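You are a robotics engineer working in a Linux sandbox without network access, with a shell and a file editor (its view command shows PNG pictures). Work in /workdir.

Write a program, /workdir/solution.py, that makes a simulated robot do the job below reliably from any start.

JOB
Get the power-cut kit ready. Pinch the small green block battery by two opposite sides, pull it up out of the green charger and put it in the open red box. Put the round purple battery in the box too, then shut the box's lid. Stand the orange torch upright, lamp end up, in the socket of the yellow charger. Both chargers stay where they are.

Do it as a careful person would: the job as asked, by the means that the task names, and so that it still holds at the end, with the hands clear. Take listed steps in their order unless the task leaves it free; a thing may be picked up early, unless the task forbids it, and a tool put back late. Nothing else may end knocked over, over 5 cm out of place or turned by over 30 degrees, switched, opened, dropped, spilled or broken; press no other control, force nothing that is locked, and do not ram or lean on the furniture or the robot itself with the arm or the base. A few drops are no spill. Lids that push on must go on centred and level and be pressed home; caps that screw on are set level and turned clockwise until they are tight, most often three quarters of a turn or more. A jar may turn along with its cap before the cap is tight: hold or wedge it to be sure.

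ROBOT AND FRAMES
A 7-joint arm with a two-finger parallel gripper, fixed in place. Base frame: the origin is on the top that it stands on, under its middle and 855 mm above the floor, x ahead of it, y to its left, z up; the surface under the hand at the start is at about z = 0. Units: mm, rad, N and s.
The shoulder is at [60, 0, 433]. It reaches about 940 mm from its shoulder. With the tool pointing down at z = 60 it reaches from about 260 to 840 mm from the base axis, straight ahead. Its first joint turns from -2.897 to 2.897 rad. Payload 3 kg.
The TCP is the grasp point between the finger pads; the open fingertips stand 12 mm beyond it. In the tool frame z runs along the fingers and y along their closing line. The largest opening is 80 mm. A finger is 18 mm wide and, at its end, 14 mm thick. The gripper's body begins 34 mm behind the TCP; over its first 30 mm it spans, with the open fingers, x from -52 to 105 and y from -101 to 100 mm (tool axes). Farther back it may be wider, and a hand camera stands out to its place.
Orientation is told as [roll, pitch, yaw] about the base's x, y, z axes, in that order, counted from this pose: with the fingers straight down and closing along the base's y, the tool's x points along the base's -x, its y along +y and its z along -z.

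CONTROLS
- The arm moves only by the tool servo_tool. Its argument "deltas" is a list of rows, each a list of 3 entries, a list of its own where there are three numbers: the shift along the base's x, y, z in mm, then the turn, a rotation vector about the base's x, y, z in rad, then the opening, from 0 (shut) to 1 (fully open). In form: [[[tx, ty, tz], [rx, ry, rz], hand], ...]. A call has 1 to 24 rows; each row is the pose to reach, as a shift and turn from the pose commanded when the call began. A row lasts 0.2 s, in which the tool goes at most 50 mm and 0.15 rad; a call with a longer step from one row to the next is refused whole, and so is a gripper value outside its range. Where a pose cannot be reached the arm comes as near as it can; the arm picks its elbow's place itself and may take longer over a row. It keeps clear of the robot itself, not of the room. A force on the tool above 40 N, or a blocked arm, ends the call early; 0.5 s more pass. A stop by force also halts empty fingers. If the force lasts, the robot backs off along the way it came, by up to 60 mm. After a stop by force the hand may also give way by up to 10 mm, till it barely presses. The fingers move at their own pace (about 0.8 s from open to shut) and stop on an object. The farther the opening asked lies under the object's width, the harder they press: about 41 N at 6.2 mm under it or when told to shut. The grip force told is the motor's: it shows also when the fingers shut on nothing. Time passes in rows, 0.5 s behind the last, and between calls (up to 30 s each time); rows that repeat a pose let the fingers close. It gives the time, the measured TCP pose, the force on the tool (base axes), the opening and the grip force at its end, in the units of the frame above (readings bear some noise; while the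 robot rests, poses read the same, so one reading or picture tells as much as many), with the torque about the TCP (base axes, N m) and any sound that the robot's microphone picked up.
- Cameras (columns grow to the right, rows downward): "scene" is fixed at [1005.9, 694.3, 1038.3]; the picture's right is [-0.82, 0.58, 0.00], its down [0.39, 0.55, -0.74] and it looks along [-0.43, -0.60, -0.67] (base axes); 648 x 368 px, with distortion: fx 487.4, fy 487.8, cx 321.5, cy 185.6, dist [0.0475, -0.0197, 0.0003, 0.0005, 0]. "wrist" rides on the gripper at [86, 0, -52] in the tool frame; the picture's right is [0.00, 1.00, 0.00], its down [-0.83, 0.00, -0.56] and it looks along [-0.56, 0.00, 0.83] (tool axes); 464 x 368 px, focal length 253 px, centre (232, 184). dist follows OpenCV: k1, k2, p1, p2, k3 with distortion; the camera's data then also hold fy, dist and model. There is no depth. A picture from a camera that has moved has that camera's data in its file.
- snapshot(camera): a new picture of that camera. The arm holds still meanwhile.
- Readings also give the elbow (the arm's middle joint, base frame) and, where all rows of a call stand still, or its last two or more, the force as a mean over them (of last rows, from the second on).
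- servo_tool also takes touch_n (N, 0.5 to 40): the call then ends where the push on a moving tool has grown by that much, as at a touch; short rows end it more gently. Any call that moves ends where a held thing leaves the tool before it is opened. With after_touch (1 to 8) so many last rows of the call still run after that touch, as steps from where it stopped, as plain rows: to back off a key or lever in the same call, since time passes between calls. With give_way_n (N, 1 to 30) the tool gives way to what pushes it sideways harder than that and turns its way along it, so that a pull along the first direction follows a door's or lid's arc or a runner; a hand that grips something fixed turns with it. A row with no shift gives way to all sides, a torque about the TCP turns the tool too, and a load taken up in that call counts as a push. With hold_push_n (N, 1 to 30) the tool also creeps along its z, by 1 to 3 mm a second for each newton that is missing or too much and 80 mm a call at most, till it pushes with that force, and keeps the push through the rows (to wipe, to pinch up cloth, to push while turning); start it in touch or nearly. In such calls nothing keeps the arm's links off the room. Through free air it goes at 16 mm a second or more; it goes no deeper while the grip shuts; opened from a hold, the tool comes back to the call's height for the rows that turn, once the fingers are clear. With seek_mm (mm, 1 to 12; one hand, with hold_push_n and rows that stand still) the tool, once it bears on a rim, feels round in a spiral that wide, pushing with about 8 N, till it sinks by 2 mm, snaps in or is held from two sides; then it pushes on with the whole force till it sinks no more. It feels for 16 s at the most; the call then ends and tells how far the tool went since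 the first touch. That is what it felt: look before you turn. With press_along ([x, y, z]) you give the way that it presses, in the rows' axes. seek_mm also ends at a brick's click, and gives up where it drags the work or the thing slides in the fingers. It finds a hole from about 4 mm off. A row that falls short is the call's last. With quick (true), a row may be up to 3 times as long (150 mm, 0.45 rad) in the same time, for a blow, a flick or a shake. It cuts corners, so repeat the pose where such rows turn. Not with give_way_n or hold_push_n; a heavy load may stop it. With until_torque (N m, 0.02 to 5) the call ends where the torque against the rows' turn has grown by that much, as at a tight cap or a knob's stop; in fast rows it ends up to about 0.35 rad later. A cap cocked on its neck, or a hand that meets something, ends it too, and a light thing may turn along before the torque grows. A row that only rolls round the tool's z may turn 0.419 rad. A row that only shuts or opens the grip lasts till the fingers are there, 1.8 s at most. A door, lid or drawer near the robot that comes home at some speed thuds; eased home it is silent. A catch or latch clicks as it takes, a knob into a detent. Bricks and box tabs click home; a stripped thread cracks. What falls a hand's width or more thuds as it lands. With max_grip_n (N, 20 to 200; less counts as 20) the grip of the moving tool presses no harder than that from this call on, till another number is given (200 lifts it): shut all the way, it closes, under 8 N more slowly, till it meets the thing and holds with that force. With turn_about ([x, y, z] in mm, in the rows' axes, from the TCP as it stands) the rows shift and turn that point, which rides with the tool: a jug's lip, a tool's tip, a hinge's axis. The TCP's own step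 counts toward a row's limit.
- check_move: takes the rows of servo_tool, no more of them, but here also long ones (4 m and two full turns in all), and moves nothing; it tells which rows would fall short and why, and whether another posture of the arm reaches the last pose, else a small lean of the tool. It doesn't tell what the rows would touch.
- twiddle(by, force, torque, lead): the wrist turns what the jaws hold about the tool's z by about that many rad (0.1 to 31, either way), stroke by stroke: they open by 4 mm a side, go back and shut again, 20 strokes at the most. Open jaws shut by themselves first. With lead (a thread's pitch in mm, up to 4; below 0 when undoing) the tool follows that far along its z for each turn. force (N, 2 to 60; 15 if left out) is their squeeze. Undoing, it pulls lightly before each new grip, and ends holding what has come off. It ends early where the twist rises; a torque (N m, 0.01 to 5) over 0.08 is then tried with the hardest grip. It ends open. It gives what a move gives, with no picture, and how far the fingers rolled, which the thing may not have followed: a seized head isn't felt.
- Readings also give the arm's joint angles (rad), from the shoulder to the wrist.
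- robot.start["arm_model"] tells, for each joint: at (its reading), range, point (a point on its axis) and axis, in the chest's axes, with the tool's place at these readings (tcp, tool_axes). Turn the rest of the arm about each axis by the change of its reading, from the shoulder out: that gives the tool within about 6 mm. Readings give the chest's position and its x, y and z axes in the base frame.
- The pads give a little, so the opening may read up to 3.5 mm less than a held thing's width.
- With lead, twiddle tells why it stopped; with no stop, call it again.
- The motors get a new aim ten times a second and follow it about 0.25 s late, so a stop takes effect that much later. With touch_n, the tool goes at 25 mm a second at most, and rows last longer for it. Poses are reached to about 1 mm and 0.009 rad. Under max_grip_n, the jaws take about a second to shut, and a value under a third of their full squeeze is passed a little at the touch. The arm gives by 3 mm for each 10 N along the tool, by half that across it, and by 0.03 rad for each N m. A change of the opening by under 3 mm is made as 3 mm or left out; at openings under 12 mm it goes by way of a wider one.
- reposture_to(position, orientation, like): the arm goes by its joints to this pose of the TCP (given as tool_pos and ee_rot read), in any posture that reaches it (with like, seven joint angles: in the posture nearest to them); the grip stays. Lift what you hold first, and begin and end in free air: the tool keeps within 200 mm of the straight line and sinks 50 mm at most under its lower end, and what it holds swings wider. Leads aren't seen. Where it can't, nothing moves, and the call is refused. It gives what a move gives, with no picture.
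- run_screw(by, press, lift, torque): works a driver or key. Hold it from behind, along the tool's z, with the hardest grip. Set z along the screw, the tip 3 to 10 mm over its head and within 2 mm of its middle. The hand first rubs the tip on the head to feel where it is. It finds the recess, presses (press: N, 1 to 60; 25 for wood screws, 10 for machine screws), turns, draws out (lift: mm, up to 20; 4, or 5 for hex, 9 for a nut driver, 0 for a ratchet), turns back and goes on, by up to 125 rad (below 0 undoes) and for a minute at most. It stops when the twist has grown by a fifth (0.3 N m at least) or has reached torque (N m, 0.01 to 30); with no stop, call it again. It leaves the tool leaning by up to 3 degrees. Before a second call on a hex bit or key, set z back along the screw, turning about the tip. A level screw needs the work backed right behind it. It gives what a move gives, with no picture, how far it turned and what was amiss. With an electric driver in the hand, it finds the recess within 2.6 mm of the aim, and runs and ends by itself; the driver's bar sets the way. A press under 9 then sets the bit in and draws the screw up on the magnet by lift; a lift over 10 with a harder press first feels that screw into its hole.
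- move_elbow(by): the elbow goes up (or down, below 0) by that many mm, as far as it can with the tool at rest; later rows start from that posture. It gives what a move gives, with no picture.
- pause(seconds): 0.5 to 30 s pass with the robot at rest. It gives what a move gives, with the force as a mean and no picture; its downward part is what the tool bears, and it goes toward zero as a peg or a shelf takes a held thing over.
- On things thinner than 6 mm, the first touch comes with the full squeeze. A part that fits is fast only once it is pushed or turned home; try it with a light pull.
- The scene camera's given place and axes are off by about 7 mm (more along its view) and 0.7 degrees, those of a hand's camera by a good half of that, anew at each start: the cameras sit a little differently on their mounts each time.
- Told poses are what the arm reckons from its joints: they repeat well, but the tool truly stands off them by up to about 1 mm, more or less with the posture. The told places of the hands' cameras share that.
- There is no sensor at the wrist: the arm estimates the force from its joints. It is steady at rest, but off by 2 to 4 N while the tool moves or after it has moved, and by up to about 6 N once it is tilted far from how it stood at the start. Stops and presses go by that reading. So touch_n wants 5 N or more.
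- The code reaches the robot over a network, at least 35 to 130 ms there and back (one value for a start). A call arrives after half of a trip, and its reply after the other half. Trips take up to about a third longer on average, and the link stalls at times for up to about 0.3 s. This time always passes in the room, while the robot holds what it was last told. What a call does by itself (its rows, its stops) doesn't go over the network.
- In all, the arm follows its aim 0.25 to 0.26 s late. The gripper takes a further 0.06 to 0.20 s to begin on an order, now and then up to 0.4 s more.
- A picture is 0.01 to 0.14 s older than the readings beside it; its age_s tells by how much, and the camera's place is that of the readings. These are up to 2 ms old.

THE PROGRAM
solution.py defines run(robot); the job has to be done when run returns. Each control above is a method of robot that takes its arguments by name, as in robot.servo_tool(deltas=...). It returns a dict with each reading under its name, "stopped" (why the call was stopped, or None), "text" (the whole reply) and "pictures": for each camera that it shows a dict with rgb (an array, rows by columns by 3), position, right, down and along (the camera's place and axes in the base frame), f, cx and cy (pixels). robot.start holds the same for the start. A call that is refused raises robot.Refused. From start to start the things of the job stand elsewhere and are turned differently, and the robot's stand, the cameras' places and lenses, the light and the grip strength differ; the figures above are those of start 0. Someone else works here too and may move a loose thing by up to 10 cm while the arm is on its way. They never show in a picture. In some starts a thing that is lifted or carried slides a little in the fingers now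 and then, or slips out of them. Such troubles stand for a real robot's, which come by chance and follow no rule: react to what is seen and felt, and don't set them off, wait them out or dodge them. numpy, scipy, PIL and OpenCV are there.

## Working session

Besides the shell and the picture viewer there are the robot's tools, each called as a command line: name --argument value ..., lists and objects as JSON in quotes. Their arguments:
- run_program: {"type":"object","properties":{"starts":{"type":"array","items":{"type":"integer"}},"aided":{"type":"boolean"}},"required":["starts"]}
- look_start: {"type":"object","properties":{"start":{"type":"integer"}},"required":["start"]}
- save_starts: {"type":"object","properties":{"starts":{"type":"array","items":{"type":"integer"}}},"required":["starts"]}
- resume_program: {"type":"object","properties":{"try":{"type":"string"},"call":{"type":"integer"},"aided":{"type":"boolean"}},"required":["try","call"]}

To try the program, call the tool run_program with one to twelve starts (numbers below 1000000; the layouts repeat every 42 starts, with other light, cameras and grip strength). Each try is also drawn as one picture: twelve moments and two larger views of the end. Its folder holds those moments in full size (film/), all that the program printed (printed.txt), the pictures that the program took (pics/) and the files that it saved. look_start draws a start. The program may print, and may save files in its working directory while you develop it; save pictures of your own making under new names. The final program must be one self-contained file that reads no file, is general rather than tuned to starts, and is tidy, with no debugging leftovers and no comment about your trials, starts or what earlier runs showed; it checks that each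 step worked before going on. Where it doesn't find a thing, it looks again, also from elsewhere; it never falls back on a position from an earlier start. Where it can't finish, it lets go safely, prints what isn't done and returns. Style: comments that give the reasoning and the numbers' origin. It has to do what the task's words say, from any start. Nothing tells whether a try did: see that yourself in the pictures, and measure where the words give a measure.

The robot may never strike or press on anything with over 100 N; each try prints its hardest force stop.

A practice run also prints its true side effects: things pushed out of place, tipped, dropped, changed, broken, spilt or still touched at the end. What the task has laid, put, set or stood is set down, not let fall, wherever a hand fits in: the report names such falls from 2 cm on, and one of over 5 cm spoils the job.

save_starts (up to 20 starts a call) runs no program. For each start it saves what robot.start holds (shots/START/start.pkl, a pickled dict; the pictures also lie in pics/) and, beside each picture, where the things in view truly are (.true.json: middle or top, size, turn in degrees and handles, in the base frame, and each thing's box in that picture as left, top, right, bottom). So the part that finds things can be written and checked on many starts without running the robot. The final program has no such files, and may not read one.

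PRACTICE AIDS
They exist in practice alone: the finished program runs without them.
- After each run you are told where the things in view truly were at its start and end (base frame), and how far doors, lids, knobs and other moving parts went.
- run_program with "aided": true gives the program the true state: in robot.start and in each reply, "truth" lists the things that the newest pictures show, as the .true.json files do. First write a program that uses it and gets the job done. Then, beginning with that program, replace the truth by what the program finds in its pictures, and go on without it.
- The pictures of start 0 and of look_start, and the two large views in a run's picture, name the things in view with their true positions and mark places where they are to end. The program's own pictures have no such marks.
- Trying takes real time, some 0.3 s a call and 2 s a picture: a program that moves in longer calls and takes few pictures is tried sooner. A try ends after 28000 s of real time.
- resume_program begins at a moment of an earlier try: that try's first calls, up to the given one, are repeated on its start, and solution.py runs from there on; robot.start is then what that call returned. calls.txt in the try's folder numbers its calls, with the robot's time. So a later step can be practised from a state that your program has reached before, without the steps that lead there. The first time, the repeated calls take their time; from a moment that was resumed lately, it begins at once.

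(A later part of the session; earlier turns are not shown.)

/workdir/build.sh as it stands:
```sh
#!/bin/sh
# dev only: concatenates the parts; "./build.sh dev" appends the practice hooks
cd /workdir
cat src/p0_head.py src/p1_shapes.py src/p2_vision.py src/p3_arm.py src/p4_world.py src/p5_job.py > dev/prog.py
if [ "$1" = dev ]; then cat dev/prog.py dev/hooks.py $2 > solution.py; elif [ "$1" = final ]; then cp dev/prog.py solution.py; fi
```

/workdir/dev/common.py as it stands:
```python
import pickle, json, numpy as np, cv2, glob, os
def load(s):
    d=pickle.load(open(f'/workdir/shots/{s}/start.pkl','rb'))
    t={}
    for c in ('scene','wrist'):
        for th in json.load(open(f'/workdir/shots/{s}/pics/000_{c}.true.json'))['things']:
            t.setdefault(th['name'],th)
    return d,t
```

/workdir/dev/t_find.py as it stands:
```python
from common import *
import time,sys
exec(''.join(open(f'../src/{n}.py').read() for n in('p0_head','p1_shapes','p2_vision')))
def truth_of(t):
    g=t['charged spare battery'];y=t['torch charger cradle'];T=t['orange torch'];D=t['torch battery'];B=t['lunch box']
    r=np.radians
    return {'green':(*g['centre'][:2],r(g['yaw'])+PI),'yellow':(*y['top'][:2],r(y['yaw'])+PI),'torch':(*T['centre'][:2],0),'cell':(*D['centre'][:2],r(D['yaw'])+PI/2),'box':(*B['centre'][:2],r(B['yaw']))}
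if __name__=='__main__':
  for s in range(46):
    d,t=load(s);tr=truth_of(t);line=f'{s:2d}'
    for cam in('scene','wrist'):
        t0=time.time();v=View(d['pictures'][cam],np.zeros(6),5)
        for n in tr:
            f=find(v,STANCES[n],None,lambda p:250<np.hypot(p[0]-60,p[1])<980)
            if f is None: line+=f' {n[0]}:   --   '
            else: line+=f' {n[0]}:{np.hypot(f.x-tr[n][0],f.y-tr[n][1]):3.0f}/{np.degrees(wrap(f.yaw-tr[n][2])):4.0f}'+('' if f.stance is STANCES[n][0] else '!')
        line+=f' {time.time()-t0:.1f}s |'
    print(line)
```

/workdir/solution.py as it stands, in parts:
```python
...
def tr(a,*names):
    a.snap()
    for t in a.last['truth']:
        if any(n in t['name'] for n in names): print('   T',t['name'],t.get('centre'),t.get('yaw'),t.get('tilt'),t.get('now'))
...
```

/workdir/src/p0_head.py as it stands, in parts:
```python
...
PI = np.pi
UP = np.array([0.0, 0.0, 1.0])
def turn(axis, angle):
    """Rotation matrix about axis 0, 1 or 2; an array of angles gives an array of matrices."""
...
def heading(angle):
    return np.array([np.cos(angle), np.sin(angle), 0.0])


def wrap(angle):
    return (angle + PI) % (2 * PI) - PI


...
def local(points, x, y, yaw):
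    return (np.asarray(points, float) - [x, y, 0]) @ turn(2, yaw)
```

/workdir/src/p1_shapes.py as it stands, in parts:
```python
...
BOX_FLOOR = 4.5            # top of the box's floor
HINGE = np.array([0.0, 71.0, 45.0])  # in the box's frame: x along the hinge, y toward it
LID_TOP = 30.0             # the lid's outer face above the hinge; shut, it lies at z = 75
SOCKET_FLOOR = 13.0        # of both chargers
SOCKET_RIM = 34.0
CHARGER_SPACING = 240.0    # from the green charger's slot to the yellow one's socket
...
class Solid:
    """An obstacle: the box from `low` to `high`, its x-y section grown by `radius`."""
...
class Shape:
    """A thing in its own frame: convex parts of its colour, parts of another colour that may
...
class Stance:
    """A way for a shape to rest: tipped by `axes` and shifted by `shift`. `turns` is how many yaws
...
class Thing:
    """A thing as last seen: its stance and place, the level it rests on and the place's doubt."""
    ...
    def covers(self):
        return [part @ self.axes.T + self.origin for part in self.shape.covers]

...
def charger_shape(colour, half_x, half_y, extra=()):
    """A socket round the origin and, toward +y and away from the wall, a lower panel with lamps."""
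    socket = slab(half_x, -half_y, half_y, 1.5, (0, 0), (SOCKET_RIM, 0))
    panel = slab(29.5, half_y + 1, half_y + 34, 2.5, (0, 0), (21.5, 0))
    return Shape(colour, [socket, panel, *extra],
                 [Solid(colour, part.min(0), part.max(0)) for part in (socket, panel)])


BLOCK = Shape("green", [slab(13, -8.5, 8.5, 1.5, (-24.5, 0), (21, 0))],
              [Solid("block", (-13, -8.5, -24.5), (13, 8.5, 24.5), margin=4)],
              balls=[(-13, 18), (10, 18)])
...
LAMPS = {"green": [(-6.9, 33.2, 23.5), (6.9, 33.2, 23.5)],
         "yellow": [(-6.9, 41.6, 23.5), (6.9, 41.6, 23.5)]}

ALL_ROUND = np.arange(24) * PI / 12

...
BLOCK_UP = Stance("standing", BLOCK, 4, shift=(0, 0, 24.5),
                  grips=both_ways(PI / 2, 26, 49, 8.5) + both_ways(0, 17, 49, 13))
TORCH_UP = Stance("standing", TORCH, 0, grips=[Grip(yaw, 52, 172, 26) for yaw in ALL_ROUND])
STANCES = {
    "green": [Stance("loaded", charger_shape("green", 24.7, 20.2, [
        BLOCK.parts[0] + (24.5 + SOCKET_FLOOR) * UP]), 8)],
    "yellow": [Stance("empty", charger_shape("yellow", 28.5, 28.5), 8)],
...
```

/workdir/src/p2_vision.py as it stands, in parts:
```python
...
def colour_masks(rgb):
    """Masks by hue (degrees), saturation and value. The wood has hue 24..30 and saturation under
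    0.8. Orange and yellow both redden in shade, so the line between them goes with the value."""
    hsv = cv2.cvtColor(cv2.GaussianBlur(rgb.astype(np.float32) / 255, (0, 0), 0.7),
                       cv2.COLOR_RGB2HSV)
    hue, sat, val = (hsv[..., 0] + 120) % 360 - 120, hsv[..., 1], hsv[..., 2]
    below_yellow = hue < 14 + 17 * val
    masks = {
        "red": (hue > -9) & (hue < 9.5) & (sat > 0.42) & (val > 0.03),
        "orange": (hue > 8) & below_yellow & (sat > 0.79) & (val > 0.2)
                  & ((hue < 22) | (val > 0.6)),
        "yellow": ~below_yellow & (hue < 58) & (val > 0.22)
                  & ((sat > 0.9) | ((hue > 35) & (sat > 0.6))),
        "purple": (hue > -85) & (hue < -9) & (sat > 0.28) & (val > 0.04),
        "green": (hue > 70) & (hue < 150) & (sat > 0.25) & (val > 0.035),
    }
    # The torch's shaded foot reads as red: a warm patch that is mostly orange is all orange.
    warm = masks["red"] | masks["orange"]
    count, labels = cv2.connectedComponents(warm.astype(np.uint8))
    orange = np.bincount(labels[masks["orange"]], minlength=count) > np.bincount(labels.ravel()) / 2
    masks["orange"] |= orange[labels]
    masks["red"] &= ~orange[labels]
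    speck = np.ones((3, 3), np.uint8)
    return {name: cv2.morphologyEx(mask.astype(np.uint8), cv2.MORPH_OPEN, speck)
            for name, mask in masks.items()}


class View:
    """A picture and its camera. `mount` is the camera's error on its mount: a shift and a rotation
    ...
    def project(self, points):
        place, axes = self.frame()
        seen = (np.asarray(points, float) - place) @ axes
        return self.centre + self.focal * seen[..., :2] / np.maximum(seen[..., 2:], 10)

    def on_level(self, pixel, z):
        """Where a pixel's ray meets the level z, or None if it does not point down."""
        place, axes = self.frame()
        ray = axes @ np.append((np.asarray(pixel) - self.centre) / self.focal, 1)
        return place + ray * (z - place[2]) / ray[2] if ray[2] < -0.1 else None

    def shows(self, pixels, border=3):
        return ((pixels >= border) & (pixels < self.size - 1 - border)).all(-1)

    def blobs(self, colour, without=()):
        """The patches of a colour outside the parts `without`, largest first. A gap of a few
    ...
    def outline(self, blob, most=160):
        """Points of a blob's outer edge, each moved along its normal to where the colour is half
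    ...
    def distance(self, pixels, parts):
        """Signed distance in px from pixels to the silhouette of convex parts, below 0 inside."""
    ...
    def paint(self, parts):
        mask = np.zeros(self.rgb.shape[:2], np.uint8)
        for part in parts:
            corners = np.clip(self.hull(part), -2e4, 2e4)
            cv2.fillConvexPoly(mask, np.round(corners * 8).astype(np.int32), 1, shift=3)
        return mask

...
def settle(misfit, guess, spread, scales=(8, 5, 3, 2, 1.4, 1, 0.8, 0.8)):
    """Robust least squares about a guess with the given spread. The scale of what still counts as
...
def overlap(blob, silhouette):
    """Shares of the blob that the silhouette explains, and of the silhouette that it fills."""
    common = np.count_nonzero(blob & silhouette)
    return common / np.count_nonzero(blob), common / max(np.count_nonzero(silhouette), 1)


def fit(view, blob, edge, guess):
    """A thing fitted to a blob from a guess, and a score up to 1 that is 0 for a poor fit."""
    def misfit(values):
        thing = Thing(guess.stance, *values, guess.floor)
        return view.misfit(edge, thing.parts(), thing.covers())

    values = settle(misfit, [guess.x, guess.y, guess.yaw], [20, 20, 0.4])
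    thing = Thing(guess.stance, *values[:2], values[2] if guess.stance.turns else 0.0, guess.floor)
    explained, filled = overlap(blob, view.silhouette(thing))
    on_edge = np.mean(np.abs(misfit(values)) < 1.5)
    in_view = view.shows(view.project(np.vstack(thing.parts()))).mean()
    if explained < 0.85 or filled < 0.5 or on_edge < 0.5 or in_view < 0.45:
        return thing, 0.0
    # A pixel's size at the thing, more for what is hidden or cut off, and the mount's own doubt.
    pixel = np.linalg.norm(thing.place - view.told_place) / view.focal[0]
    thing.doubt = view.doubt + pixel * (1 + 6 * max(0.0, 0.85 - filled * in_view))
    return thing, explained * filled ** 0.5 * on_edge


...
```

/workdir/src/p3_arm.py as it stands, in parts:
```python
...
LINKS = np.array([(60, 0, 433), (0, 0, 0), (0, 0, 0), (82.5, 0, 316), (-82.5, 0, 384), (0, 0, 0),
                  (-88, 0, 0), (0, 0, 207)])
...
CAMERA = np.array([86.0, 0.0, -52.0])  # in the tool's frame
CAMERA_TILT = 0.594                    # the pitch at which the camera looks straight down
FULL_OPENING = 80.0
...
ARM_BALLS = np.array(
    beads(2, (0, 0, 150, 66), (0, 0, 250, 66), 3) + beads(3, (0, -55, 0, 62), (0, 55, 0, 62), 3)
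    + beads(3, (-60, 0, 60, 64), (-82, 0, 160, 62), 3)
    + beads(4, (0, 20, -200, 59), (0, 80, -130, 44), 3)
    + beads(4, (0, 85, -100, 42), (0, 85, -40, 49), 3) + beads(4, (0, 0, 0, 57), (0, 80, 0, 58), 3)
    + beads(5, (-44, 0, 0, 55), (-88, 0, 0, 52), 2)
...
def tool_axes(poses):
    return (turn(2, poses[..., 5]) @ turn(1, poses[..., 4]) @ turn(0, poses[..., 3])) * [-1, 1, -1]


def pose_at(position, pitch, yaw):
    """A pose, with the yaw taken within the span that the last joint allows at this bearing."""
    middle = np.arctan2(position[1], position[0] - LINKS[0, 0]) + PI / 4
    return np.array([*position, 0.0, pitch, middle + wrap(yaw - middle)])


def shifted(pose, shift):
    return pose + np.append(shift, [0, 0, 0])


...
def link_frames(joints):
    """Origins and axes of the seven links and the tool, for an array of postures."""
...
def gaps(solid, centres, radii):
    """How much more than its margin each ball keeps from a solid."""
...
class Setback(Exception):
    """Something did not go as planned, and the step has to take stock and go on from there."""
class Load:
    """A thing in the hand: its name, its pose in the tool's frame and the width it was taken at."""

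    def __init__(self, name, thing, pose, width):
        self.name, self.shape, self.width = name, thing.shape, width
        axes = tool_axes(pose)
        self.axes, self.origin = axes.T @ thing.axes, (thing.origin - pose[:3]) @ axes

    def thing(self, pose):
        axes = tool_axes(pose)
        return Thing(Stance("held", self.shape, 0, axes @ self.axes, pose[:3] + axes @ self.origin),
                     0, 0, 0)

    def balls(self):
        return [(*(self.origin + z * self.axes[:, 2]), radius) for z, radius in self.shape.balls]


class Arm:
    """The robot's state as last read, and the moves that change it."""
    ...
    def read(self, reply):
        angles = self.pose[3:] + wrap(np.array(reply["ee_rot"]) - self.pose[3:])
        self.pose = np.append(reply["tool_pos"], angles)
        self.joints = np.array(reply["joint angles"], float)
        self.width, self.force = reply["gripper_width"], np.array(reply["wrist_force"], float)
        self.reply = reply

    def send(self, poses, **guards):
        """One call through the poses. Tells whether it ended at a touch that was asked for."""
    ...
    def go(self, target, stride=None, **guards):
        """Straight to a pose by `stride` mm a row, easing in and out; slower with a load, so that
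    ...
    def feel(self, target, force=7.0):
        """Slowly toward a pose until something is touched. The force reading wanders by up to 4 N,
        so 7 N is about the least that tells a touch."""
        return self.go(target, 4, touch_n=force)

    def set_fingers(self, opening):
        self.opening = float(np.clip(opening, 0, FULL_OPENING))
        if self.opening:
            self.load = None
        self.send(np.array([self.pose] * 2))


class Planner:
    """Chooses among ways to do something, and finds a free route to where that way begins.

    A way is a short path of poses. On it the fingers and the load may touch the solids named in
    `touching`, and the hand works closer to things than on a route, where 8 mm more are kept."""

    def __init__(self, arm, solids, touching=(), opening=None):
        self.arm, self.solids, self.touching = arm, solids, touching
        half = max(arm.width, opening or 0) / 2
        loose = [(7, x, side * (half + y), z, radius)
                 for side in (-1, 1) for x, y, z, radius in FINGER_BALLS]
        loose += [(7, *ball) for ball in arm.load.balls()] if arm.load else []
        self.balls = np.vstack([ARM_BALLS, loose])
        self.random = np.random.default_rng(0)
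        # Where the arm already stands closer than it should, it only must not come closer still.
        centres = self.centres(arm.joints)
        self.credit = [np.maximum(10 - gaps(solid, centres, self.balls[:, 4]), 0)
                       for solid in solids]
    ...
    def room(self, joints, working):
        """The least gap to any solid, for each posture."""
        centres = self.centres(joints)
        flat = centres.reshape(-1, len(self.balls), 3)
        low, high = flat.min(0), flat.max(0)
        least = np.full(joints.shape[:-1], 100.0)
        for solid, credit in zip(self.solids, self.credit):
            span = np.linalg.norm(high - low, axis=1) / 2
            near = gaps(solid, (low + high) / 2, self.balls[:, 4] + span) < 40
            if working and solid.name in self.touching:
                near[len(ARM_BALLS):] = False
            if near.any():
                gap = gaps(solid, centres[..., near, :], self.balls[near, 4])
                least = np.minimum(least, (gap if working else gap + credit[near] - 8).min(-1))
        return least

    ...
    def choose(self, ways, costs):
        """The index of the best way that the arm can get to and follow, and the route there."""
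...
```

```bash
cd /workdir/dev; python - <<'EOF'
from common import *
import t_find as T
ims=[]
for s in range(0,46):
    d,t=load(s);tr=T.truth_of(t)
    v=T.View(d['pictures']['wrist'],np.zeros(6),5)
    p=v.project([tr['cell'][0],tr['cell'][1],16])
    if v.shows(p,25):
        x,y=p.astype(int);ims.append(cv2.resize(v.rgb[y-25:y+25,x-25:x+25,::-1],None,fx=3,fy=3,interpolation=cv2.INTER_CUBIC))
n=len(ims)//8*8
cv2.imwrite('v.png',np.vstack([np.hstack(ims[i:i+8]) for i in range(0,min(n,32),8)]))
EOF
```

```text
(no output)
```

View /workdir/dev/v.png

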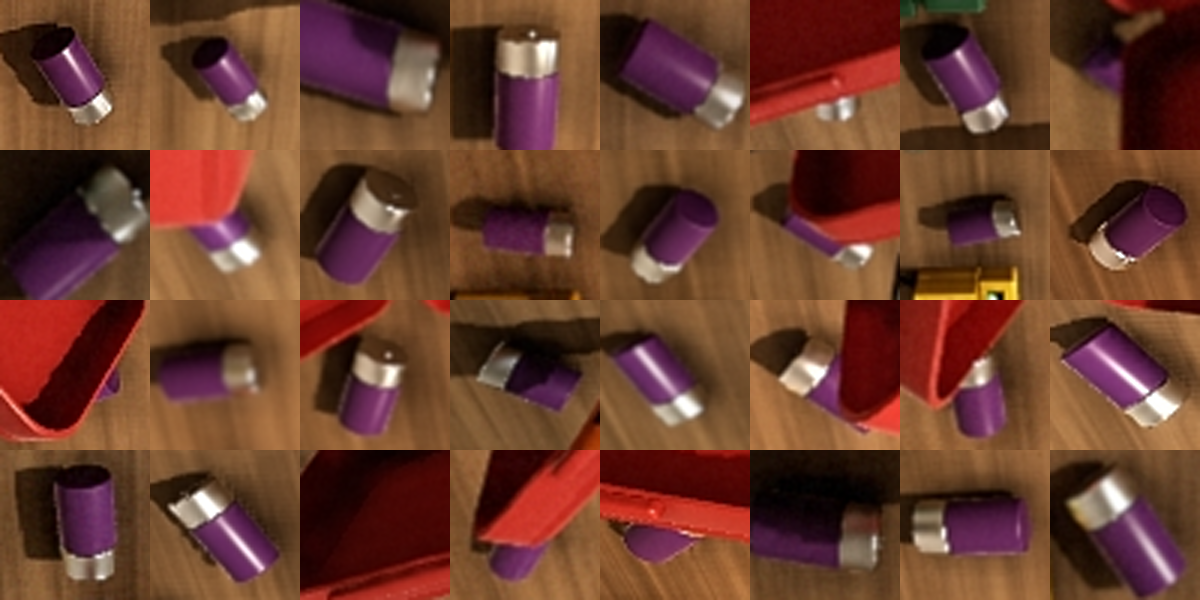

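```bash
cd /workdir; python - <<'EOF'
import re
p='src/p2_vision.py';s=open(p).read()
s=s.replace('''        "green": (hue > 70) & (hue < 150) & (sat > 0.25) & (val > 0.035),
''','''        "green": (hue > 70) & (hue < 150) & (sat > 0.25) & (val > 0.035),
        "grey": (sat < 0.36) | (val < 0.12),
''')
i=s.index('def fit(view, blob, edge, guess):')
s=s[:i]+'''def judge(view, blob, edge, thing):
    """How well a thing fits a blob, up to 1 and 0 for a poor fit, and the share of it that shows."""
    parts, silhouette = thing.parts(), view.silhouette(thing)
    explained, filled = overlap(blob, silhouette)
    on_edge = np.mean(np.abs(view.misfit(edge, parts, thing.covers())) < 1.5)
    if explained < 0.85 or filled < 0.5 or on_edge < 0.5:
        return 0.0, 0.0
    score = explained * filled ** 0.5 * on_edge
    # Only the silver or black end tells which way a round thing lies.
    end = view.paint(thing.covers()) > silhouette
    if end.any() and thing.stance.turns:
        score *= 0.6 + 0.4 * min(1.0, 2 * view.masks["grey"][end].mean())
    return score, filled * view.shows(view.project(np.vstack(parts))).mean()


def fit(view, blob, guess, floor_at):
    """(score, share that shows, thing) for a thing fitted to a blob from a guess."""
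    def misfit(values):
        thing = Thing(guess.stance, *values, floor)
        return view.misfit(edge, thing.parts(), thing.covers())

    edge, floor, values = view.outline(blob), None, [guess.x, guess.y, guess.yaw]
    for _ in range(2):
        if floor != floor_at(values[:2]):
            floor = floor_at(values[:2])
            values = settle(misfit, values, [20, 20, 0.4])
    thing = Thing(guess.stance, *values[:2], values[2] if guess.stance.turns else 0.0, floor)
    score, share = judge(view, blob, edge, thing)
    # The camera's own doubt, a pixel's size at the thing, and more for what is hidden or cut off.
    pixel = np.linalg.norm(thing.place - view.told_place) / view.focal[0]
    thing.doubt = view.doubt + pixel + 30 * max(0.0, 0.75 - share)
    return score, share, thing


def guesses(view, blob, stance, possible):
    """(overlap, thing) for each yaw of a stance, set so that its silhouette centres on the blob."""
    level = np.vstack(Thing(stance, 0, 0, 0).parts())[:, 2].mean()
    spot = view.on_level(np.argwhere(blob).mean(0)[::-1], level)
    if spot is None:
        return
    for yaw in np.arange(max(stance.turns, 1)) * 2 * PI / max(stance.turns, 1):
        if stance.shape is BLOCK:
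            yaw /= 2  # half a turn leaves it the same
        thing = Thing(stance, *spot[:2], yaw)
        if not possible(thing):
            continue
        for _ in range(2):
            moments = cv2.moments(view.silhouette(thing), True)
            if not 0.5 < moments["m00"] / np.count_nonzero(blob) < 4:
                return
            drawn = view.on_level(np.array([moments["m10"], moments["m01"]]) / moments["m00"], level)
            if drawn is None:
                return
            thing = Thing(stance, *(thing.place + spot - drawn)[:2], yaw)
        yield np.prod(overlap(blob, view.silhouette(thing))), thing


def find(view, stances, known, possible, floor_at, without=()):
    """The best fit in a picture of a thing in any of its stances at a possible place, or None.

    A glimpse confirms a thing at its known place, a new place takes half of it in view, and a new
    stance most of it. Where it still fits well at its known place, nothing else is tried."""
    usual = known.stance if known else stances[0]
    best, best_score = None, 0.0
    for blob in view.blobs(usual.shape.colour, without):
        if known and overlap(blob, view.silhouette(known))[0] > 0.5:
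            score, share, thing = fit(view, blob, known, floor_at)
            if score > 0.75 and share > 0.2:
                return thing
            if 1.1 * score > best_score and share > 0.2:
                best, best_score = thing, 1.1 * score
        tries = sorted((guess for stance in stances for guess in guesses(view, blob, stance, possible)),
                       key=lambda guess: -guess[0] - 0.1 * (guess[1].stance is usual))
        for guess in [guess for match, guess in tries[:6] if match > 0.25]:
            score, share, thing = fit(view, blob, guess, floor_at)
            score *= share > 0.45 if thing.stance is usual else 0.9 * (share > 0.7)
            if score > best_score and possible(thing):
                best, best_score = thing, score
    return best
'''
open(p,'w').write(s)

p='src/p1_shapes.py';s=open(p).read()
s=s.replace('''ALL_ROUND = np.arange''','''# The room, from the green charger's slot: x toward the yellow charger, y away from the wall.
ROOM = Stance("fixed", Shape(None, [], [
    Solid("cabinet", (-432, -190, 335), (32, -8, 620)),
    Solid("cabinet", (-410, -8, 360), (-10, 16, 595)),  # the drawers' knobs
    Solid("wall", (-900, -400, 0), (900, -190, 1200)),
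    Solid("plugs", (-105, -190, 0), (-55, -147, 150)),
    Solid("plugs", (135, -190, 0), (185, -147, 150)),
    Solid("iron", (-600, -190, 0), (-330, 20, 150))]), 0)
TABLE_LOW, TABLE_HIGH = np.array([-330, -175]), np.array([355, 380])
# What is known in the base frame: the table's top, and the robot's stand, pole and column.
STAND = [Solid("table", (-1500, -1500, -100), (1500, 1500, 0), margin=4),
         Solid("stand", (-200, -160, 0), (150, 160, 100)),
         Solid("stand", (-165, 135, 0), (-165, 135, 1500), 28),
         Solid("stand", (60, 0, 0), (60, 0, 300), 100)]

ALL_ROUND = np.arange''')
s=s.replace('''STANCES = {
    "green": [Stance("loaded", charger_shape("green", 24.7, 20.2, [
        BLOCK.parts[0] + (24.5 + SOCKET_FLOOR) * UP]), 8)],''','''GREEN_EMPTY = Stance("empty", charger_shape("green", 24.7, 20.2), 8)
STANCES = {
    "green": [Stance("loaded", charger_shape("green", 24.7, 20.2, [
        BLOCK.parts[0] + (24.5 + SOCKET_FLOOR) * UP]), 8)],''')
open(p,'w').write(s)

p='src/p3_arm.py';s=open(p).read()
s=s.replace('''    """A thing in the hand: its name, its pose in the tool's frame and the width it was taken at."""

    def __init__(self, name, thing, pose, width):
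        self.name, self.shape, self.width = name, thing.shape, width
        axes = tool_axes(pose)
        self.axes, self.origin = axes.T @ thing.axes, (thing.origin - pose[:3]) @ axes

    def thing(self, pose):
        axes = tool_axes(pose)
        return Thing(Stance("held", self.shape, 0, axes @ self.axes, pose[:3] + axes @ self.origin),
                     0, 0, 0)
''','''    """A thing in the hand: the width it was taken at and, in the tool's frame, its axes, its origin
    and the direction `up` that is to be vertical when it is set down."""

    def __init__(self, name, thing, pose, width):
        self.name, self.stance, self.shape, self.width = name, thing.stance, thing.shape, width
        axes = tool_axes(pose)
        self.axes, self.origin = axes.T @ thing.axes, (thing.origin - pose[:3]) @ axes
        self.up = UP @ axes

    def thing(self, pose):
        axes = tool_axes(pose)
        return Thing(Stance("held", self.shape, 0, axes @ self.axes, pose[:3] + axes @ self.origin),
                     0, 0, 0)

    def bottom(self, pose):
        return np.vstack(self.thing(pose).parts())[:, 2].min()

    def resting_pose(self, spot, yaw):
        """The tool's pose at which the load rests on a spot."""
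        x, y, z = self.up * [-1, 1, -1]
        pose = np.array([0, 0, 0, np.arctan2(y, z), np.arctan2(-x, np.hypot(y, z)), yaw])
        foot = np.append(self.thing(pose).origin[:2], self.bottom(pose))
        return pose_at(spot - foot, *pose[3:])
''')
s=s.replace('''def pose_at(position, pitch, yaw):''','''def pose_at(position, roll, pitch, yaw):''').replace("[*position, 0.0, pitch, middle","[*position, roll, pitch, middle")
s=s.replace('''    A way is a short path of poses. On it the fingers and the load may touch the solids named in
    `touching`, and the hand works closer to things than on a route, where 8 mm more are kept."""

    def __init__(self, arm, solids, touching=(), opening=None):
        self.arm, self.solids, self.touching = arm, solids, touching
        half = max(arm.width, opening or 0) / 2
''','''    A way is a short path of poses that is laid out to fit the hand to its `target`. On it the
    fingers and the load may touch the solids named in `touching`, and the hand works closer to
    things than on a route, where 8 mm more are kept. `opening` is the widest that is needed."""

    def __init__(self, arm, solids, target=None, touching=(), opening=0.0):
        self.arm, self.solids, self.target, self.touching = arm, solids, target, touching
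        half = max(arm.width, opening) / 2
''')
s=s.replace('''                near[len(ARM_BALLS):] = False
''','''                near[len(ARM_BALLS):] = False
            if working and solid.name == self.target:
                near &= self.balls[:, 0] < 7
''')
open(p,'w').write(s)
EOF
cat > src/p4_world.py <<'EOF'


# ------------------------------------------------------------------------------------- world

CHARGERS = ("green", "yellow")


class World:
    """What is known of the things, the room and the cameras, from all pictures so far."""

    def __init__(self, robot):
        self.robot, self.things, self.room = robot, {}, None
        self.watched = ["box", "yellow", "green", "torch", "cell"]
        self.mounts = {"wrist": np.zeros(6), "scene": np.zeros(6)}
        # Until they are calibrated: a few times the mounts' stated errors, as they tell at the table.
        self.doubts = {"wrist": 10.0, "scene": 28.0}
        self.sightings = []  # (view, charger's name, outline, lamps) in the hand's camera
        self.surveyed = False

    def solids(self, without=None):
        things = [thing for name, thing in self.things.items() if name != without]
        return STAND + [solid for thing in things + [self.room] if thing for solid in thing.solids()]

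    def in_box(self, place):
        box = self.things.get("box")
        return bool(box) and (np.abs(local([*place[:2], 0], box.x, box.y, box.yaw)[:2])
                              < [105, 69]).all()

    def floor_at(self, name, place):
        """The level that a thing at this place rests on."""
        socket = self.things.get({"torch": "yellow", "block": "green"}.get(name))
        if socket and np.linalg.norm(socket.place[:2] - place) < 20:
            return SOCKET_FLOOR
        return BOX_FLOOR if name in ("block", "cell") and self.in_box(place) else 0.0

    def possible(self, name, thing):
        """Things lie within reach and on the table, and chargers face the room, where the box is."""
        if not 230 < np.hypot(thing.x - LINKS[0, 0], thing.y) < 1020:
            return False
        if name in CHARGERS and "box" in self.things:
            _, before, _ = local(self.things["box"].place, thing.x, thing.y, thing.yaw)
            if before < 40:
                return False
        if not self.surveyed:
            return True
        place = local(thing.place, self.room.x, self.room.y, self.room.yaw)[:2]
        return (place > TABLE_LOW - 40).all() and (place < TABLE_HIGH + 40).all()

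    def take(self, camera, reply=None):
        reply = reply or self.robot.snapshot(camera=camera)
        return View(reply["pictures"][camera], self.mounts[camera], self.doubts[camera])

    def search(self, view, name, known):
        without = self.things["green"].parts() if name == "block" else ()
        return find(view, STANCES[name], known, lambda thing: self.possible(name, thing),
                    lambda place: self.floor_at(name, place), without)

    def update(self, view, held=None):
        """Takes in what a picture shows, and returns those things as it shows them."""
        seen = {}
        for name in self.watched:
            known = self.things.get(name)
            thing = self.search(view, name, known) if name != held else None
            if thing is None:
                continue
            seen[name] = thing
            moved = known and (thing.stance is not known.stance or np.linalg.norm(
                thing.place - known.place) > thing.doubt + known.doubt)
            if moved:
                self.sightings = [old for old in self.sightings if old[1] != name]
            if not known or moved or thing.doubt < known.doubt + 1:
                self.things[name] = thing
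        if view.mount is self.mounts["wrist"]:
            self.calibrate_wrist(view, seen)
        if not self.surveyed:
            self.place_room()
        return seen

    def place_room(self):
        """The room goes with the chargers; the line between the two gives the better yaw."""
        green, yellow = (self.things.get(name) for name in CHARGERS)
        if green and yellow and abs(np.linalg.norm(yellow.place - green.place)
                                    - CHARGER_SPACING) < 20 + green.doubt + yellow.doubt:
            yaw = np.arctan2(yellow.y - green.y, yellow.x - green.x)
            self.room = Thing(ROOM, green.x, green.y, yaw, doubt=green.doubt)
        elif green or yellow:
            best = min(filter(None, (green, yellow)), key=lambda charger: charger.doubt)
            corner = best.at([0 if best is green else -CHARGER_SPACING, 0, 0])
            self.room = Thing(ROOM, *corner[:2], best.yaw, doubt=best.doubt + 20)

    def calibrate_wrist(self, view, seen):
        """Fits the hand's camera's mount and the chargers' places to all clear sightings of them.
        Seen from several sides, only the true mount makes the sightings agree."""
        count = len(self.sightings)
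        for name in CHARGERS:
            if name in seen and seen[name].doubt < view.doubt + 3:
                silhouette = view.silhouette(seen[name])
                blob = max(view.blobs(name), key=lambda blob: overlap(blob, silhouette)[1])
                self.sightings.append((view, name, view.outline(blob, 50),
                                       view.lamps(name, seen[name])))
        if len(self.sightings) == count:
            return
        names = sorted({name for _, name, _, _ in self.sightings})

        def chargers(values):
            return {name: Thing(self.things[name].stance, *place)
                    for name, place in zip(names, values[6:].reshape(-1, 3))}

        def misfit(values):
            self.mounts["wrist"][:], things, off = values[:6], chargers(values), []
            for view, name, edge, lamps in self.sightings:
                off.append(0.5 * view.distance(edge, things[name].parts()))
                if lamps is not None:
                    off.append(2 * (view.project(things[name].at(LAMPS[name])) - lamps).ravel())
            return np.concatenate(off)

        places = [(self.things[name].x, self.things[name].y, self.things[name].yaw) for name in names]
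        values = settle(misfit, np.append(np.zeros(6), places),
                        [3, 3, 4] + [0.006] * 3 + [20, 20, 0.3] * len(names), (12, 6, 3, 1.5, 1, 0.6))
        self.mounts["wrist"][:] = values[:6]
        # The more the camera's bearings differ, the less of the mount's error is left.
        bearings = np.array([view.told_axes[:, 0] for view, _, _, _ in self.sightings])
        self.doubts["wrist"] = float(np.clip(10 - 12 * np.linalg.norm(bearings.std(0)), 1.5, 10))
        for name, thing in chargers(values).items():
            thing.doubt = self.doubts["wrist"]
            self.things[name] = thing

    def calibrate_scene(self, view):
        """Fits the scene camera's mount to the places that the hand's camera has found."""
        pairs = [(self.search(view, name, None), self.things[name])
                 for name in self.watched if name in self.things]
        pairs = [(view.project(seen.at(20 * UP)), known.at(20 * UP)) for seen, known in pairs
                 if seen and seen.doubt < view.doubt + 6 and known.doubt < 8]
        if len(pairs) < 3:
            return
        pixels, points = np.array([pair[0] for pair in pairs]), [pair[1] for pair in pairs]

        def misfit(values):
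            view.mount[:] = values
            return (view.project(points) - pixels).ravel()

        view.mount[:] = settle(misfit, np.zeros(6), [7, 7, 12] + [0.012] * 3)
        self.doubts["scene"] = 8.0

    def measure_load(self, view, load, pose):
        """Fits where a load sits in the fingers, which fix it only along their closing line.
        Tells whether the picture showed it."""
        axes, origin = load.axes, load.origin

        def hold(values):
            swing = turn(1, values[3]) @ turn(0, values[4])
            load.axes, load.origin = swing @ axes, swing @ origin + values[:3]
            return load.thing(pose)

        def misfit(values):
            thing = hold(values)
            return view.misfit(edge, thing.parts(), thing.covers())

        best, best_score = np.zeros(5), 0.0
        for blob in view.blobs(load.shape.colour)[:1]:
            edge = view.outline(blob)
            for swing in (0, -0.5, 0.5, -1, 1):
                values = settle(misfit, [0, 0, 0, swing, 0], [10, 1, 10, 0.3, 0.015],
                                (30, 15, 8, 5, 3, 2, 1.4, 1, 0.8, 0.8))
                score, _ = judge(view, blob, edge, hold(values))
                if score > best_score:
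                    best, best_score = values, score
                if score > 0.7:
                    break
        hold(best)
        return best_score > 0
EOF
cat > src/p5_job.py <<'EOF'


# --------------------------------------------------------------------------------------- job

def grip_way(thing, grip, pitch):
    """The poses above a thing and at it. The fingers go as deep as its middle, but their tips (12
    past the TCP, 18 wide) stay 3 over what it rests in, and the palm (34 behind) 5 off its top."""
    ground = SOCKET_RIM if thing.floor == SOCKET_FLOOR else thing.floor
    top, cos, sin = thing.floor + grip.top, np.cos(pitch), abs(np.sin(pitch))
    z = max(thing.floor + grip.top / 2, ground + 12 * cos + 9 * sin + 3,
            top - (29 - grip.reach * sin) / cos)
    at = pose_at([*thing.at([grip.along, 0, 0])[:2], z], 0, pitch, thing.yaw + grip.yaw)
    return [shifted(at, (top + 42 - z) * UP), at]


def lid_way(box, yaw, pitch):
    """Poses in which the shut fingers' tips come down behind the lid and follow its arc, 120 from
    the hinge. Pushed along any other line, the lid would drag the light box with it."""
    across = yaw - box.yaw
    reach = 9 * abs(np.sin(across)) + 14 * abs(np.cos(across))  # of the fingers, toward the lid
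    way = []
    for angle in np.radians([112, 100, 88, 76, 64, 52, 40, 28, 16]):
        tip = box.at(HINGE + turn(0, -angle) @ [0, -120, LID_TOP] + [0, reach, 0])
        way.append(pose_at(tip - 12 * tool_axes(np.array([0, 0, 0, 0, pitch, yaw]))[:, 2],
                           0, pitch, yaw))
        way[-1][5] = way[0][5]
    return [shifted(way[0], 70 * UP)] + way


class Job:
    def __init__(self, robot):
        self.robot, self.arm, self.world = robot, Arm(robot), World(robot)

    # Looking and getting about

    def observe(self, camera="wrist"):
        view, load = self.world.take(camera), self.arm.load
        if camera == "wrist" and load and load.name == "torch":
            self.world.measure_load(view, load, self.arm.pose)
            load.up = load.axes[:, 2]
        return self.world.update(view, load and load.name)

    def travel(self, ways, costs, **allowed):
        """Goes to where the best of the ways begins, and returns that way's index."""
        planner = Planner(self.arm, self.world.solids(), **allowed)
        chosen, route = planner.choose(ways, np.array(costs, float))
        for pose in route:
            self.arm.go(pose)
        return chosen

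    def look_at(self, point, distance, yaws=ALL_ROUND[::2], name=None):
        """Takes a picture of a point from about that far, from above as far as the room allows."""
        blocking = [solid for solid in self.world.solids(name) if solid.name != "table"]
        pitches = (self.arm.pose[4],) if self.arm.load else (-0.1, 0.25, CAMERA_TILT, 0.9)
        ways, costs = [], []
        for yaw, pitch, far, aside in itertools.product(yaws, pitches, (1, 1.25), (0, -0.3, 0.3)):
            axes = tool_axes(np.array([0, 0, 0, 0, pitch, yaw]))
            sight = axes @ [-np.sin(CAMERA_TILT), aside, np.cos(CAMERA_TILT)]
            sight *= far * distance / np.linalg.norm(sight)
            ways.append([pose_at(point - sight - axes @ CAMERA, 0, pitch, yaw)])
            ray = point - np.outer(np.linspace(0.2, 1, 17), sight)
            hidden = any(gaps(solid, ray, 10).min() < 0 for solid in blocking)
            costs.append(3 * hidden + 2 * (far + sight[2] / distance) + far)
        self.travel(ways, costs)
        return self.observe()

    def locate(self, name, distance):
        """Looks at a thing where it is thought to be, where the scene camera then shows it, and
        failing that all over the table."""
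        world = self.world
        spots = [(0, 100), (220, 100), (220, 280), (0, 280), (-200, 200), (-180, 0), (100, -90)]
        for spot in [None, None] + spots:
            if spot is None and name not in world.things:
                self.observe("scene")
            try:
                if spot is not None:
                    self.look_at(world.room.at([*spot, 0]), 330)
                if name in world.things:
                    thing = world.things[name]
                    middle = np.vstack(thing.parts()).mean(0)
                    if name in self.look_at(middle, distance, name=name):
                        return world.things[name]
                    del world.things[name]
            except Setback as setback:
                print(f"while looking for the {name}: {setback}")
        raise Setback(f"the {name} is nowhere to be seen")

    def survey(self):
        """Finds the room, and calibrates both cameras on the chargers."""
        world, arm = self.world, self.arm
        for camera in ("scene", "wrist"):
            world.update(world.take(camera, self.robot.start))
        # Without a charger the room is unknown, but the air above the box is free.
        for yaw in (0, 0.7, -0.7, 1.4, -1.4):
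            if world.room:
                break
            box = world.things.get("box")
            spot = box.place if box else 420 * heading(np.arctan2(arm.pose[1], arm.pose[0]))
            arm.go(pose_at([*spot[:2], 340], 0, 0.2 * bool(yaw), yaw))
            self.observe("scene")
            self.observe()
        if not world.room:
            raise Setback("neither charger is to be seen")
        for side, along in ((0, 150), (-PI / 2, 120), (PI / 2, 90)):
            self.look_at(world.room.at([along, 20, 20]), 300,
                         world.room.yaw + side + np.array([0, -0.3, 0.3]))
        for name in CHARGERS:
            if all(sighting[1] != name for sighting in world.sightings):
                self.locate(name, 230)
        world.surveyed = True
        world.calibrate_scene(world.take("scene"))
        green = world.things["green"]
        world.things["block"] = Thing(BLOCK_UP, green.x, green.y, green.yaw, SOCKET_FLOOR)

    # Taking and putting

    def pick(self, name, pitches):
        """Pinches a thing and lifts it. `pitches` are the hand's leans, best first."""
        world, arm = self.world, self.arm
        thing = world.things.get(name) or self.locate(name, 230)
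        slotted = name == "block" and thing.floor == SOCKET_FLOOR
        options = list(itertools.product(thing.stance.grips, pitches))
        opening = max(grip.width for grip in thing.stance.grips) + (16 if thing.floor else 30)
        arm.set_fingers(opening)
        grip, pitch = options[self.travel(
            [grip_way(thing, *option) for option in options],
            [0.4 * pitches.index(pitch) for _, pitch in options],
            target=name, touching=("table", "green"))]
        # A last look from close by, since the thing may have been moved meanwhile.
        seen = self.observe()
        if slotted:
            green = world.things["green"]
            world.things[name] = Thing(BLOCK_UP, green.x, green.y, green.yaw, SOCKET_FLOOR)
        elif name not in seen:
            del world.things[name]
            raise Setback(f"the {name} is not where it was")
        planned, thing = thing, world.things[name]
        if (thing.stance is not planned.stance or np.linalg.norm(thing.place - planned.place) > 10
                or abs(wrap(thing.yaw - planned.yaw)) > 0.2):
            raise Setback(f"the {name} lies elsewhere than planned")
        above, at = grip_way(thing, grip, pitch)
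        above[5] = at[5] = arm.pose[5] + wrap(at[5] - arm.pose[5])
        arm.go(above)
        if arm.feel(at, 9) and arm.pose[2] > at[2] + 4:
            arm.go(above)
            raise Setback(f"the fingers met something on the way down to the {name}")
        arm.set_fingers(0)
        del world.things[name]
        # The pads give, so the opening may read up to 3.5 mm less than the width.
        if not -5 < arm.width - grip.width < 3:
            arm.set_fingers(opening)
            arm.go(above)
            raise Setback(f"the fingers did not close on the {name}")
        arm.load = Load(name, thing, arm.pose, arm.width)
        if slotted:
            green = world.things["green"]
            world.things["green"] = Thing(GREEN_EMPTY, green.x, green.y, green.yaw)
            world.sightings = [old for old in world.sightings if old[1] != "green"]
            world.watched = [other for other in world.watched if other != "green"] + ["block"]
        arm.go(shifted(arm.pose, (45 if thing.floor else 25) * UP), 10)

    def lower(self, rest, slack):
        """Lowers the load toward the pose `rest` until it bears on something. Tells whether that
        is within `slack` above that pose. An early touch is felt for again, as it may be noise."""
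        arm = self.arm
        while True:
            before = arm.pose[2]
            if not arm.feel(shifted(rest, -10 * UP)) or arm.pose[2] < rest[2] + 2:
                return True
            if before - arm.pose[2] < 2:
                return arm.pose[2] < rest[2] + slack

    def release(self, floor, rise):
        """Opens the fingers round the resting load and draws them straight up."""
        arm, load = self.arm, self.arm.load
        held = load.thing(arm.pose)
        across = held.axes @ load.stance.axes[0]
        self.world.things[load.name] = Thing(load.stance, *held.origin[:2],
                                             np.arctan2(across[1], across[0]), floor, 4)
        arm.set_fingers(arm.width + (26 if load.name == "torch" else 12))
        arm.go(shifted(arm.pose, rise * UP), 14)

    # The steps

    def stow(self, name):
        """Puts a battery into the box."""
        world, arm = self.world, self.arm
        if not arm.load:
            if name in world.things and world.in_box(world.things[name].place):
                return
            self.pick(name, (0.5, 0.3, 0.7, 0.0, -0.3) if name == "block" else (0.3, 0.0, -0.3, 0.5))
        self.observe("scene")
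        box = world.things["box"]
        ways, costs = [], []
        for x, y, yaw in itertools.product((-60, -30, 0, 30, 60), (-20, 10), ALL_ROUND[::2]):
            rest = arm.load.resting_pose(box.at([x, y, BOX_FLOOR]), box.yaw + yaw)
            ways.append([shifted(rest, 68 * UP), rest])
            costs.append(-abs(x) / 60 if name == "block" else 0.0)  # leaves room for the cell
        above, rest = ways[self.travel(ways, costs, touching=("table",), opening=arm.width + 12)]
        self.observe()
        now = world.things["box"]
        if np.linalg.norm(now.place - box.place) + 100 * abs(wrap(now.yaw - box.yaw)) > 12:
            raise Setback("the box stands elsewhere than planned")
        # The battery may hang up to 25 mm lower in the fingers; the box's rim is 38 higher.
        if not self.lower(rest, 28):
            arm.go(above)
            self.locate("box", 330)
            raise Setback(f"the {name} met something above the box's floor")
        self.release(BOX_FLOOR, above[2] - rest[2] + 10)
        if not world.in_box(self.locate(name, 250).place):
            raise Setback(f"the {name} is not in the box")

    def shut_lid(self):
        world, arm = self.world, self.arm
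        arm.set_fingers(0)
        box = self.locate("box", 330)
        if box.stance.name != "down":
            options = list(itertools.product(box.yaw + ALL_ROUND[::2], (0.0, 0.3)))
            ways = [lid_way(box, *option) for option in options]
            way = ways[self.travel(ways, [2 * pitch for _, pitch in options], target="lid")]
            if arm.feel(way[1], 9):
                arm.go(way[0])
                raise Setback("the fingers met something behind the lid")
            arm.send(np.concatenate([np.linspace(a, b, 4)[1:] for a, b in zip(way[1:], way[2:])]))
            arm.go(shifted(arm.pose, 50 * UP))
            world.things["box"] = Thing(STANCES["box"][1], box.x, box.y, box.yaw, doubt=10)
            for name in ("block", "cell"):
                world.things.pop(name, None)
            world.watched = ["box", "yellow", "torch"]
            box = self.locate("box", 300)
            if box.stance.name != "down":
                raise Setback("the lid has not come down")
        # It rests on its catch, 5 mm high at the place where it is pressed, until it clicks home.
        shut = box.at(HINGE + [0, -120, LID_TOP + 12])
        ways = [[pose_at(shut + z * UP, 0, 0, yaw) for z in (30, 0)] for yaw in ALL_ROUND[::2]]
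        above, home = ways[self.travel(ways, np.zeros(len(ways)), target="lid")]
        for force in (8, 16, 28, 38):
            arm.go(shifted(home, -16 * UP), 2.5, touch_n=force)
            done = "click" in str(arm.reply.get("heard")) or abs(arm.pose[2] - home[2]) < 2
            if done:
                break
        arm.go(above)
        if not done:
            raise Setback("the lid has not clicked shut")

    def charge_torch(self):
        world, arm = self.world, self.arm
        if not arm.load:
            self.locate("yellow", 230)
            self.observe("scene")
            self.pick("torch", (-0.4, -0.55, -0.7, -0.85, -0.2))
            self.observe()

        def way(yaw):
            rest = arm.load.resting_pose(world.things["yellow"].at(SOCKET_FLOOR * UP), yaw)
            return [shifted(rest, 45 * UP), rest]

        yaw = ALL_ROUND[self.travel([way(yaw) for yaw in ALL_ROUND], np.zeros(len(ALL_ROUND)),
                                    touching=("table", "yellow"), opening=FULL_OPENING)]
        self.observe()
        above, rest = way(yaw)
        arm.go(above)
        if not self.lower(rest, 10):
            arm.go(above)
            raise Setback("the torch met the socket's rim")
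        self.release(SOCKET_FLOOR, 65)
        torch = self.locate("torch", 260)
        if torch.stance is not TORCH_UP or torch.floor != SOCKET_FLOOR:
            raise Setback("the torch does not stand in the socket")


def run(robot):
    job = Job(robot)
    steps = [("finding the chargers", job.survey),
             ("the block battery in the box", lambda: job.stow("block")),
             ("the round battery in the box", lambda: job.stow("cell")),
             ("the lid shut", job.shut_lid),
             ("the torch in its charger", job.charge_torch)]
    for number, (aim, step) in enumerate(steps):
        for _ in range(8):
            try:
                step()
                break
            except Setback as setback:
                print(f"{aim}: {setback}")
        else:
            print("Not done:", ", ".join(aim for aim, _ in steps[number:]))
            return
    print("Done.")
EOF
cat > dev/hooks.py <<'EOF'


# ======================= dev hooks (never in the final file) =======================
import pickle, time, traceback
_LOG = []
_TRUTH = {}
_T0 = time.process_time()
def _truth(reply):
    for t in reply.get('truth', []) or []:
        r = np.radians
        n = t['name']
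        new = None
        if n == 'charged spare battery': new = ('block', (*t['centre'], r(t['yaw']) + PI, t.get('tilt')))
        if n == 'battery charger':
            c = np.array(t['centre'], float); y = r(t['yaw']) + PI
            c = c - 17 * heading(y + PI / 2); new = ('green', (*c, y, 0))
        if n == 'torch charger cradle': new = ('yellow', (*t['top'], r(t['yaw']) + PI, 0))
        if n == 'orange torch': new = ('torch', (*t['centre'], 0, t.get('tilt')))
        if n == 'torch battery': new = ('cell', (*t['centre'], r(t['yaw']) + PI / 2, t.get('tilt')))
        if n == 'lunch box': new = ('box', (*t['centre'], r(t['yaw']), t.get('tilt')))
        if new:
            old = _TRUTH.get(new[0])
            if old and np.hypot(old[0] - new[1][0], old[1] - new[1][1]) > 3:
                print(f'      TRUE {new[0]} now {np.round(new[1][:3])} tilt {new[1][4]} (was {np.round(old[:3])})')
            _TRUTH[new[0]] = new[1]
class _Spy:
    def __init__(s, r):
        s.r = r; s.start = r.start; s.Refused = r.Refused; s.n = 0; _truth(r.start); _LOG.append(('start', r.start))
    def servo_tool(s, **k):
        rep = s.r.servo_tool(**k); s.n += 1; _LOG.append(('servo', {a: b for a, b in rep.items() if a != 'text'}, k))
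        extra = {a: b for a, b in rep.items() if ('lean' in a or a == 'heard' or 'press of' in a)}
        print(f"   [{s.n}] t{rep['clock']:.0f} {np.round(rep['tool_pos']).astype(int)} {np.round(rep['ee_rot'],2)} q{np.round(rep['joint angles'],1)} w{rep['gripper_width']} F{np.round(rep['wrist_force'])}", (rep['stopped'] or '')[-45:], extra or '')
        return rep
    def snapshot(s, **k):
        rep = s.r.snapshot(**k); s.n += 1; _LOG.append(('snap', rep, k)); _truth(rep); return rep
    def __getattr__(s, a):
        return getattr(s.r, a)
def _err(name, t):
    if name not in _TRUTH: return f'{name}({t.x:.0f},{t.y:.0f},{np.degrees(t.yaw):.0f}) d{t.doubt:.0f} {t.stance.name}'
    T = _TRUTH[name]; c = t.origin + (86 * t.axes[:, 2] if name == 'torch' else 0)
    return f'{name}({c[0]-T[0]:.1f},{c[1]-T[1]:.1f},{np.degrees(wrap(t.yaw-T[3])):.0f}) d{t.doubt:.0f}' + ('' if t.stance is STANCES[name][0] else ' ' + t.stance.name)
_upd = World.update
def _update(s, view, held=None):
    seen = _upd(s, view, held)
    cam = 'wrist' if view.mount is s.mounts['wrist'] else 'scene'
    print(f'   [{s.robot.n}] {cam}:', '; '.join(_err(n, t) for n, t in seen.items()))
    if cam == 'wrist' and any(x[0] is view for x in s.sightings):
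        print('        cal', np.round(view.mount[:3], 1), np.round(np.degrees(view.mount[3:]), 2), [(x[1][0], x[3] is not None) for x in s.sightings if x[0] is view], '; '.join(_err(n, s.things[n]) for n in CHARGERS if n in s.things))
    return seen
World.update = _update
_ml = World.measure_load
def _measure(s, view, load, pose):
    o, a = load.origin.copy(), load.axes.copy()
    ok = _ml(s, view, load, pose); t = load.thing(pose)
    print('        load', ok, 'shift', np.round(load.origin - o, 1), 'axis', np.round(t.axes[:, 2], 3), 'origin', np.round(t.origin, 1), 'centre', np.round(t.origin + 86 * t.axes[:, 2] * (load.name == 'torch'), 1), 'true', _TRUTH.get(load.name))
    return ok
World.measure_load = _measure
_run = run
def run(robot):
    try:
        _run(_Spy(robot))
    except Exception:
        print(traceback.format_exc())
    print('cpu', round(time.process_time() - _T0))
    pickle.dump(_LOG, open('log.pkl', 'wb'))
EOF
./build.sh dev; python -c "import solution"
```

```text
(no output)
```

```bash
cd /workdir/dev; cat > t_contact.py <<'EOF'
from prog import *
def gapsq(q,solids):
    o,a=link_frames(np.array(q));L=ARM_BALLS[:,0].astype(int)
    c=o[L]+(a[L]@ARM_BALLS[:,1:4,None])[...,0]
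    for s in solids:
        g=gaps(s,c,ARM_BALLS[:,4])+s.margin
        if g.min()<40: print(s.name,round(g.min(),1),ARM_BALLS[g.argmin()])
gapsq([-0.202,0.703,-0.03,1.66,0.028,0.778,-0.246],Thing(ROOM,550,-170,0,doubt=0).solids())
print()
gapsq([-0.01,0.712,-0.019,2.478,-0.211,-0.054,-0.546],Thing(STANCES['box'][0],490,54,np.radians(42),doubt=0).solids())
EOF
python t_contact.py
```

```text
cabinet 6.4 [  3.   0. -55.   0.  62.]
cabinet -10.2 [  3.   0. -55.   0.  62.]

box 13.4 [  7.   0. -44. -54.  21.]
box 15.0 [  7.   0.  82. -54.  21.]
box 24.8 [  7.  93.   0. -60.  24.]
lid -6.9 [ 4.  0. 80.  0. 58.]
lid 11.3 [  7.   0.  82. -54.  21.]
lid 1.8 [ 4.  0. 80.  0. 58.]
lid 12.7 [ 4.  0. 80.  0. 58.]
```

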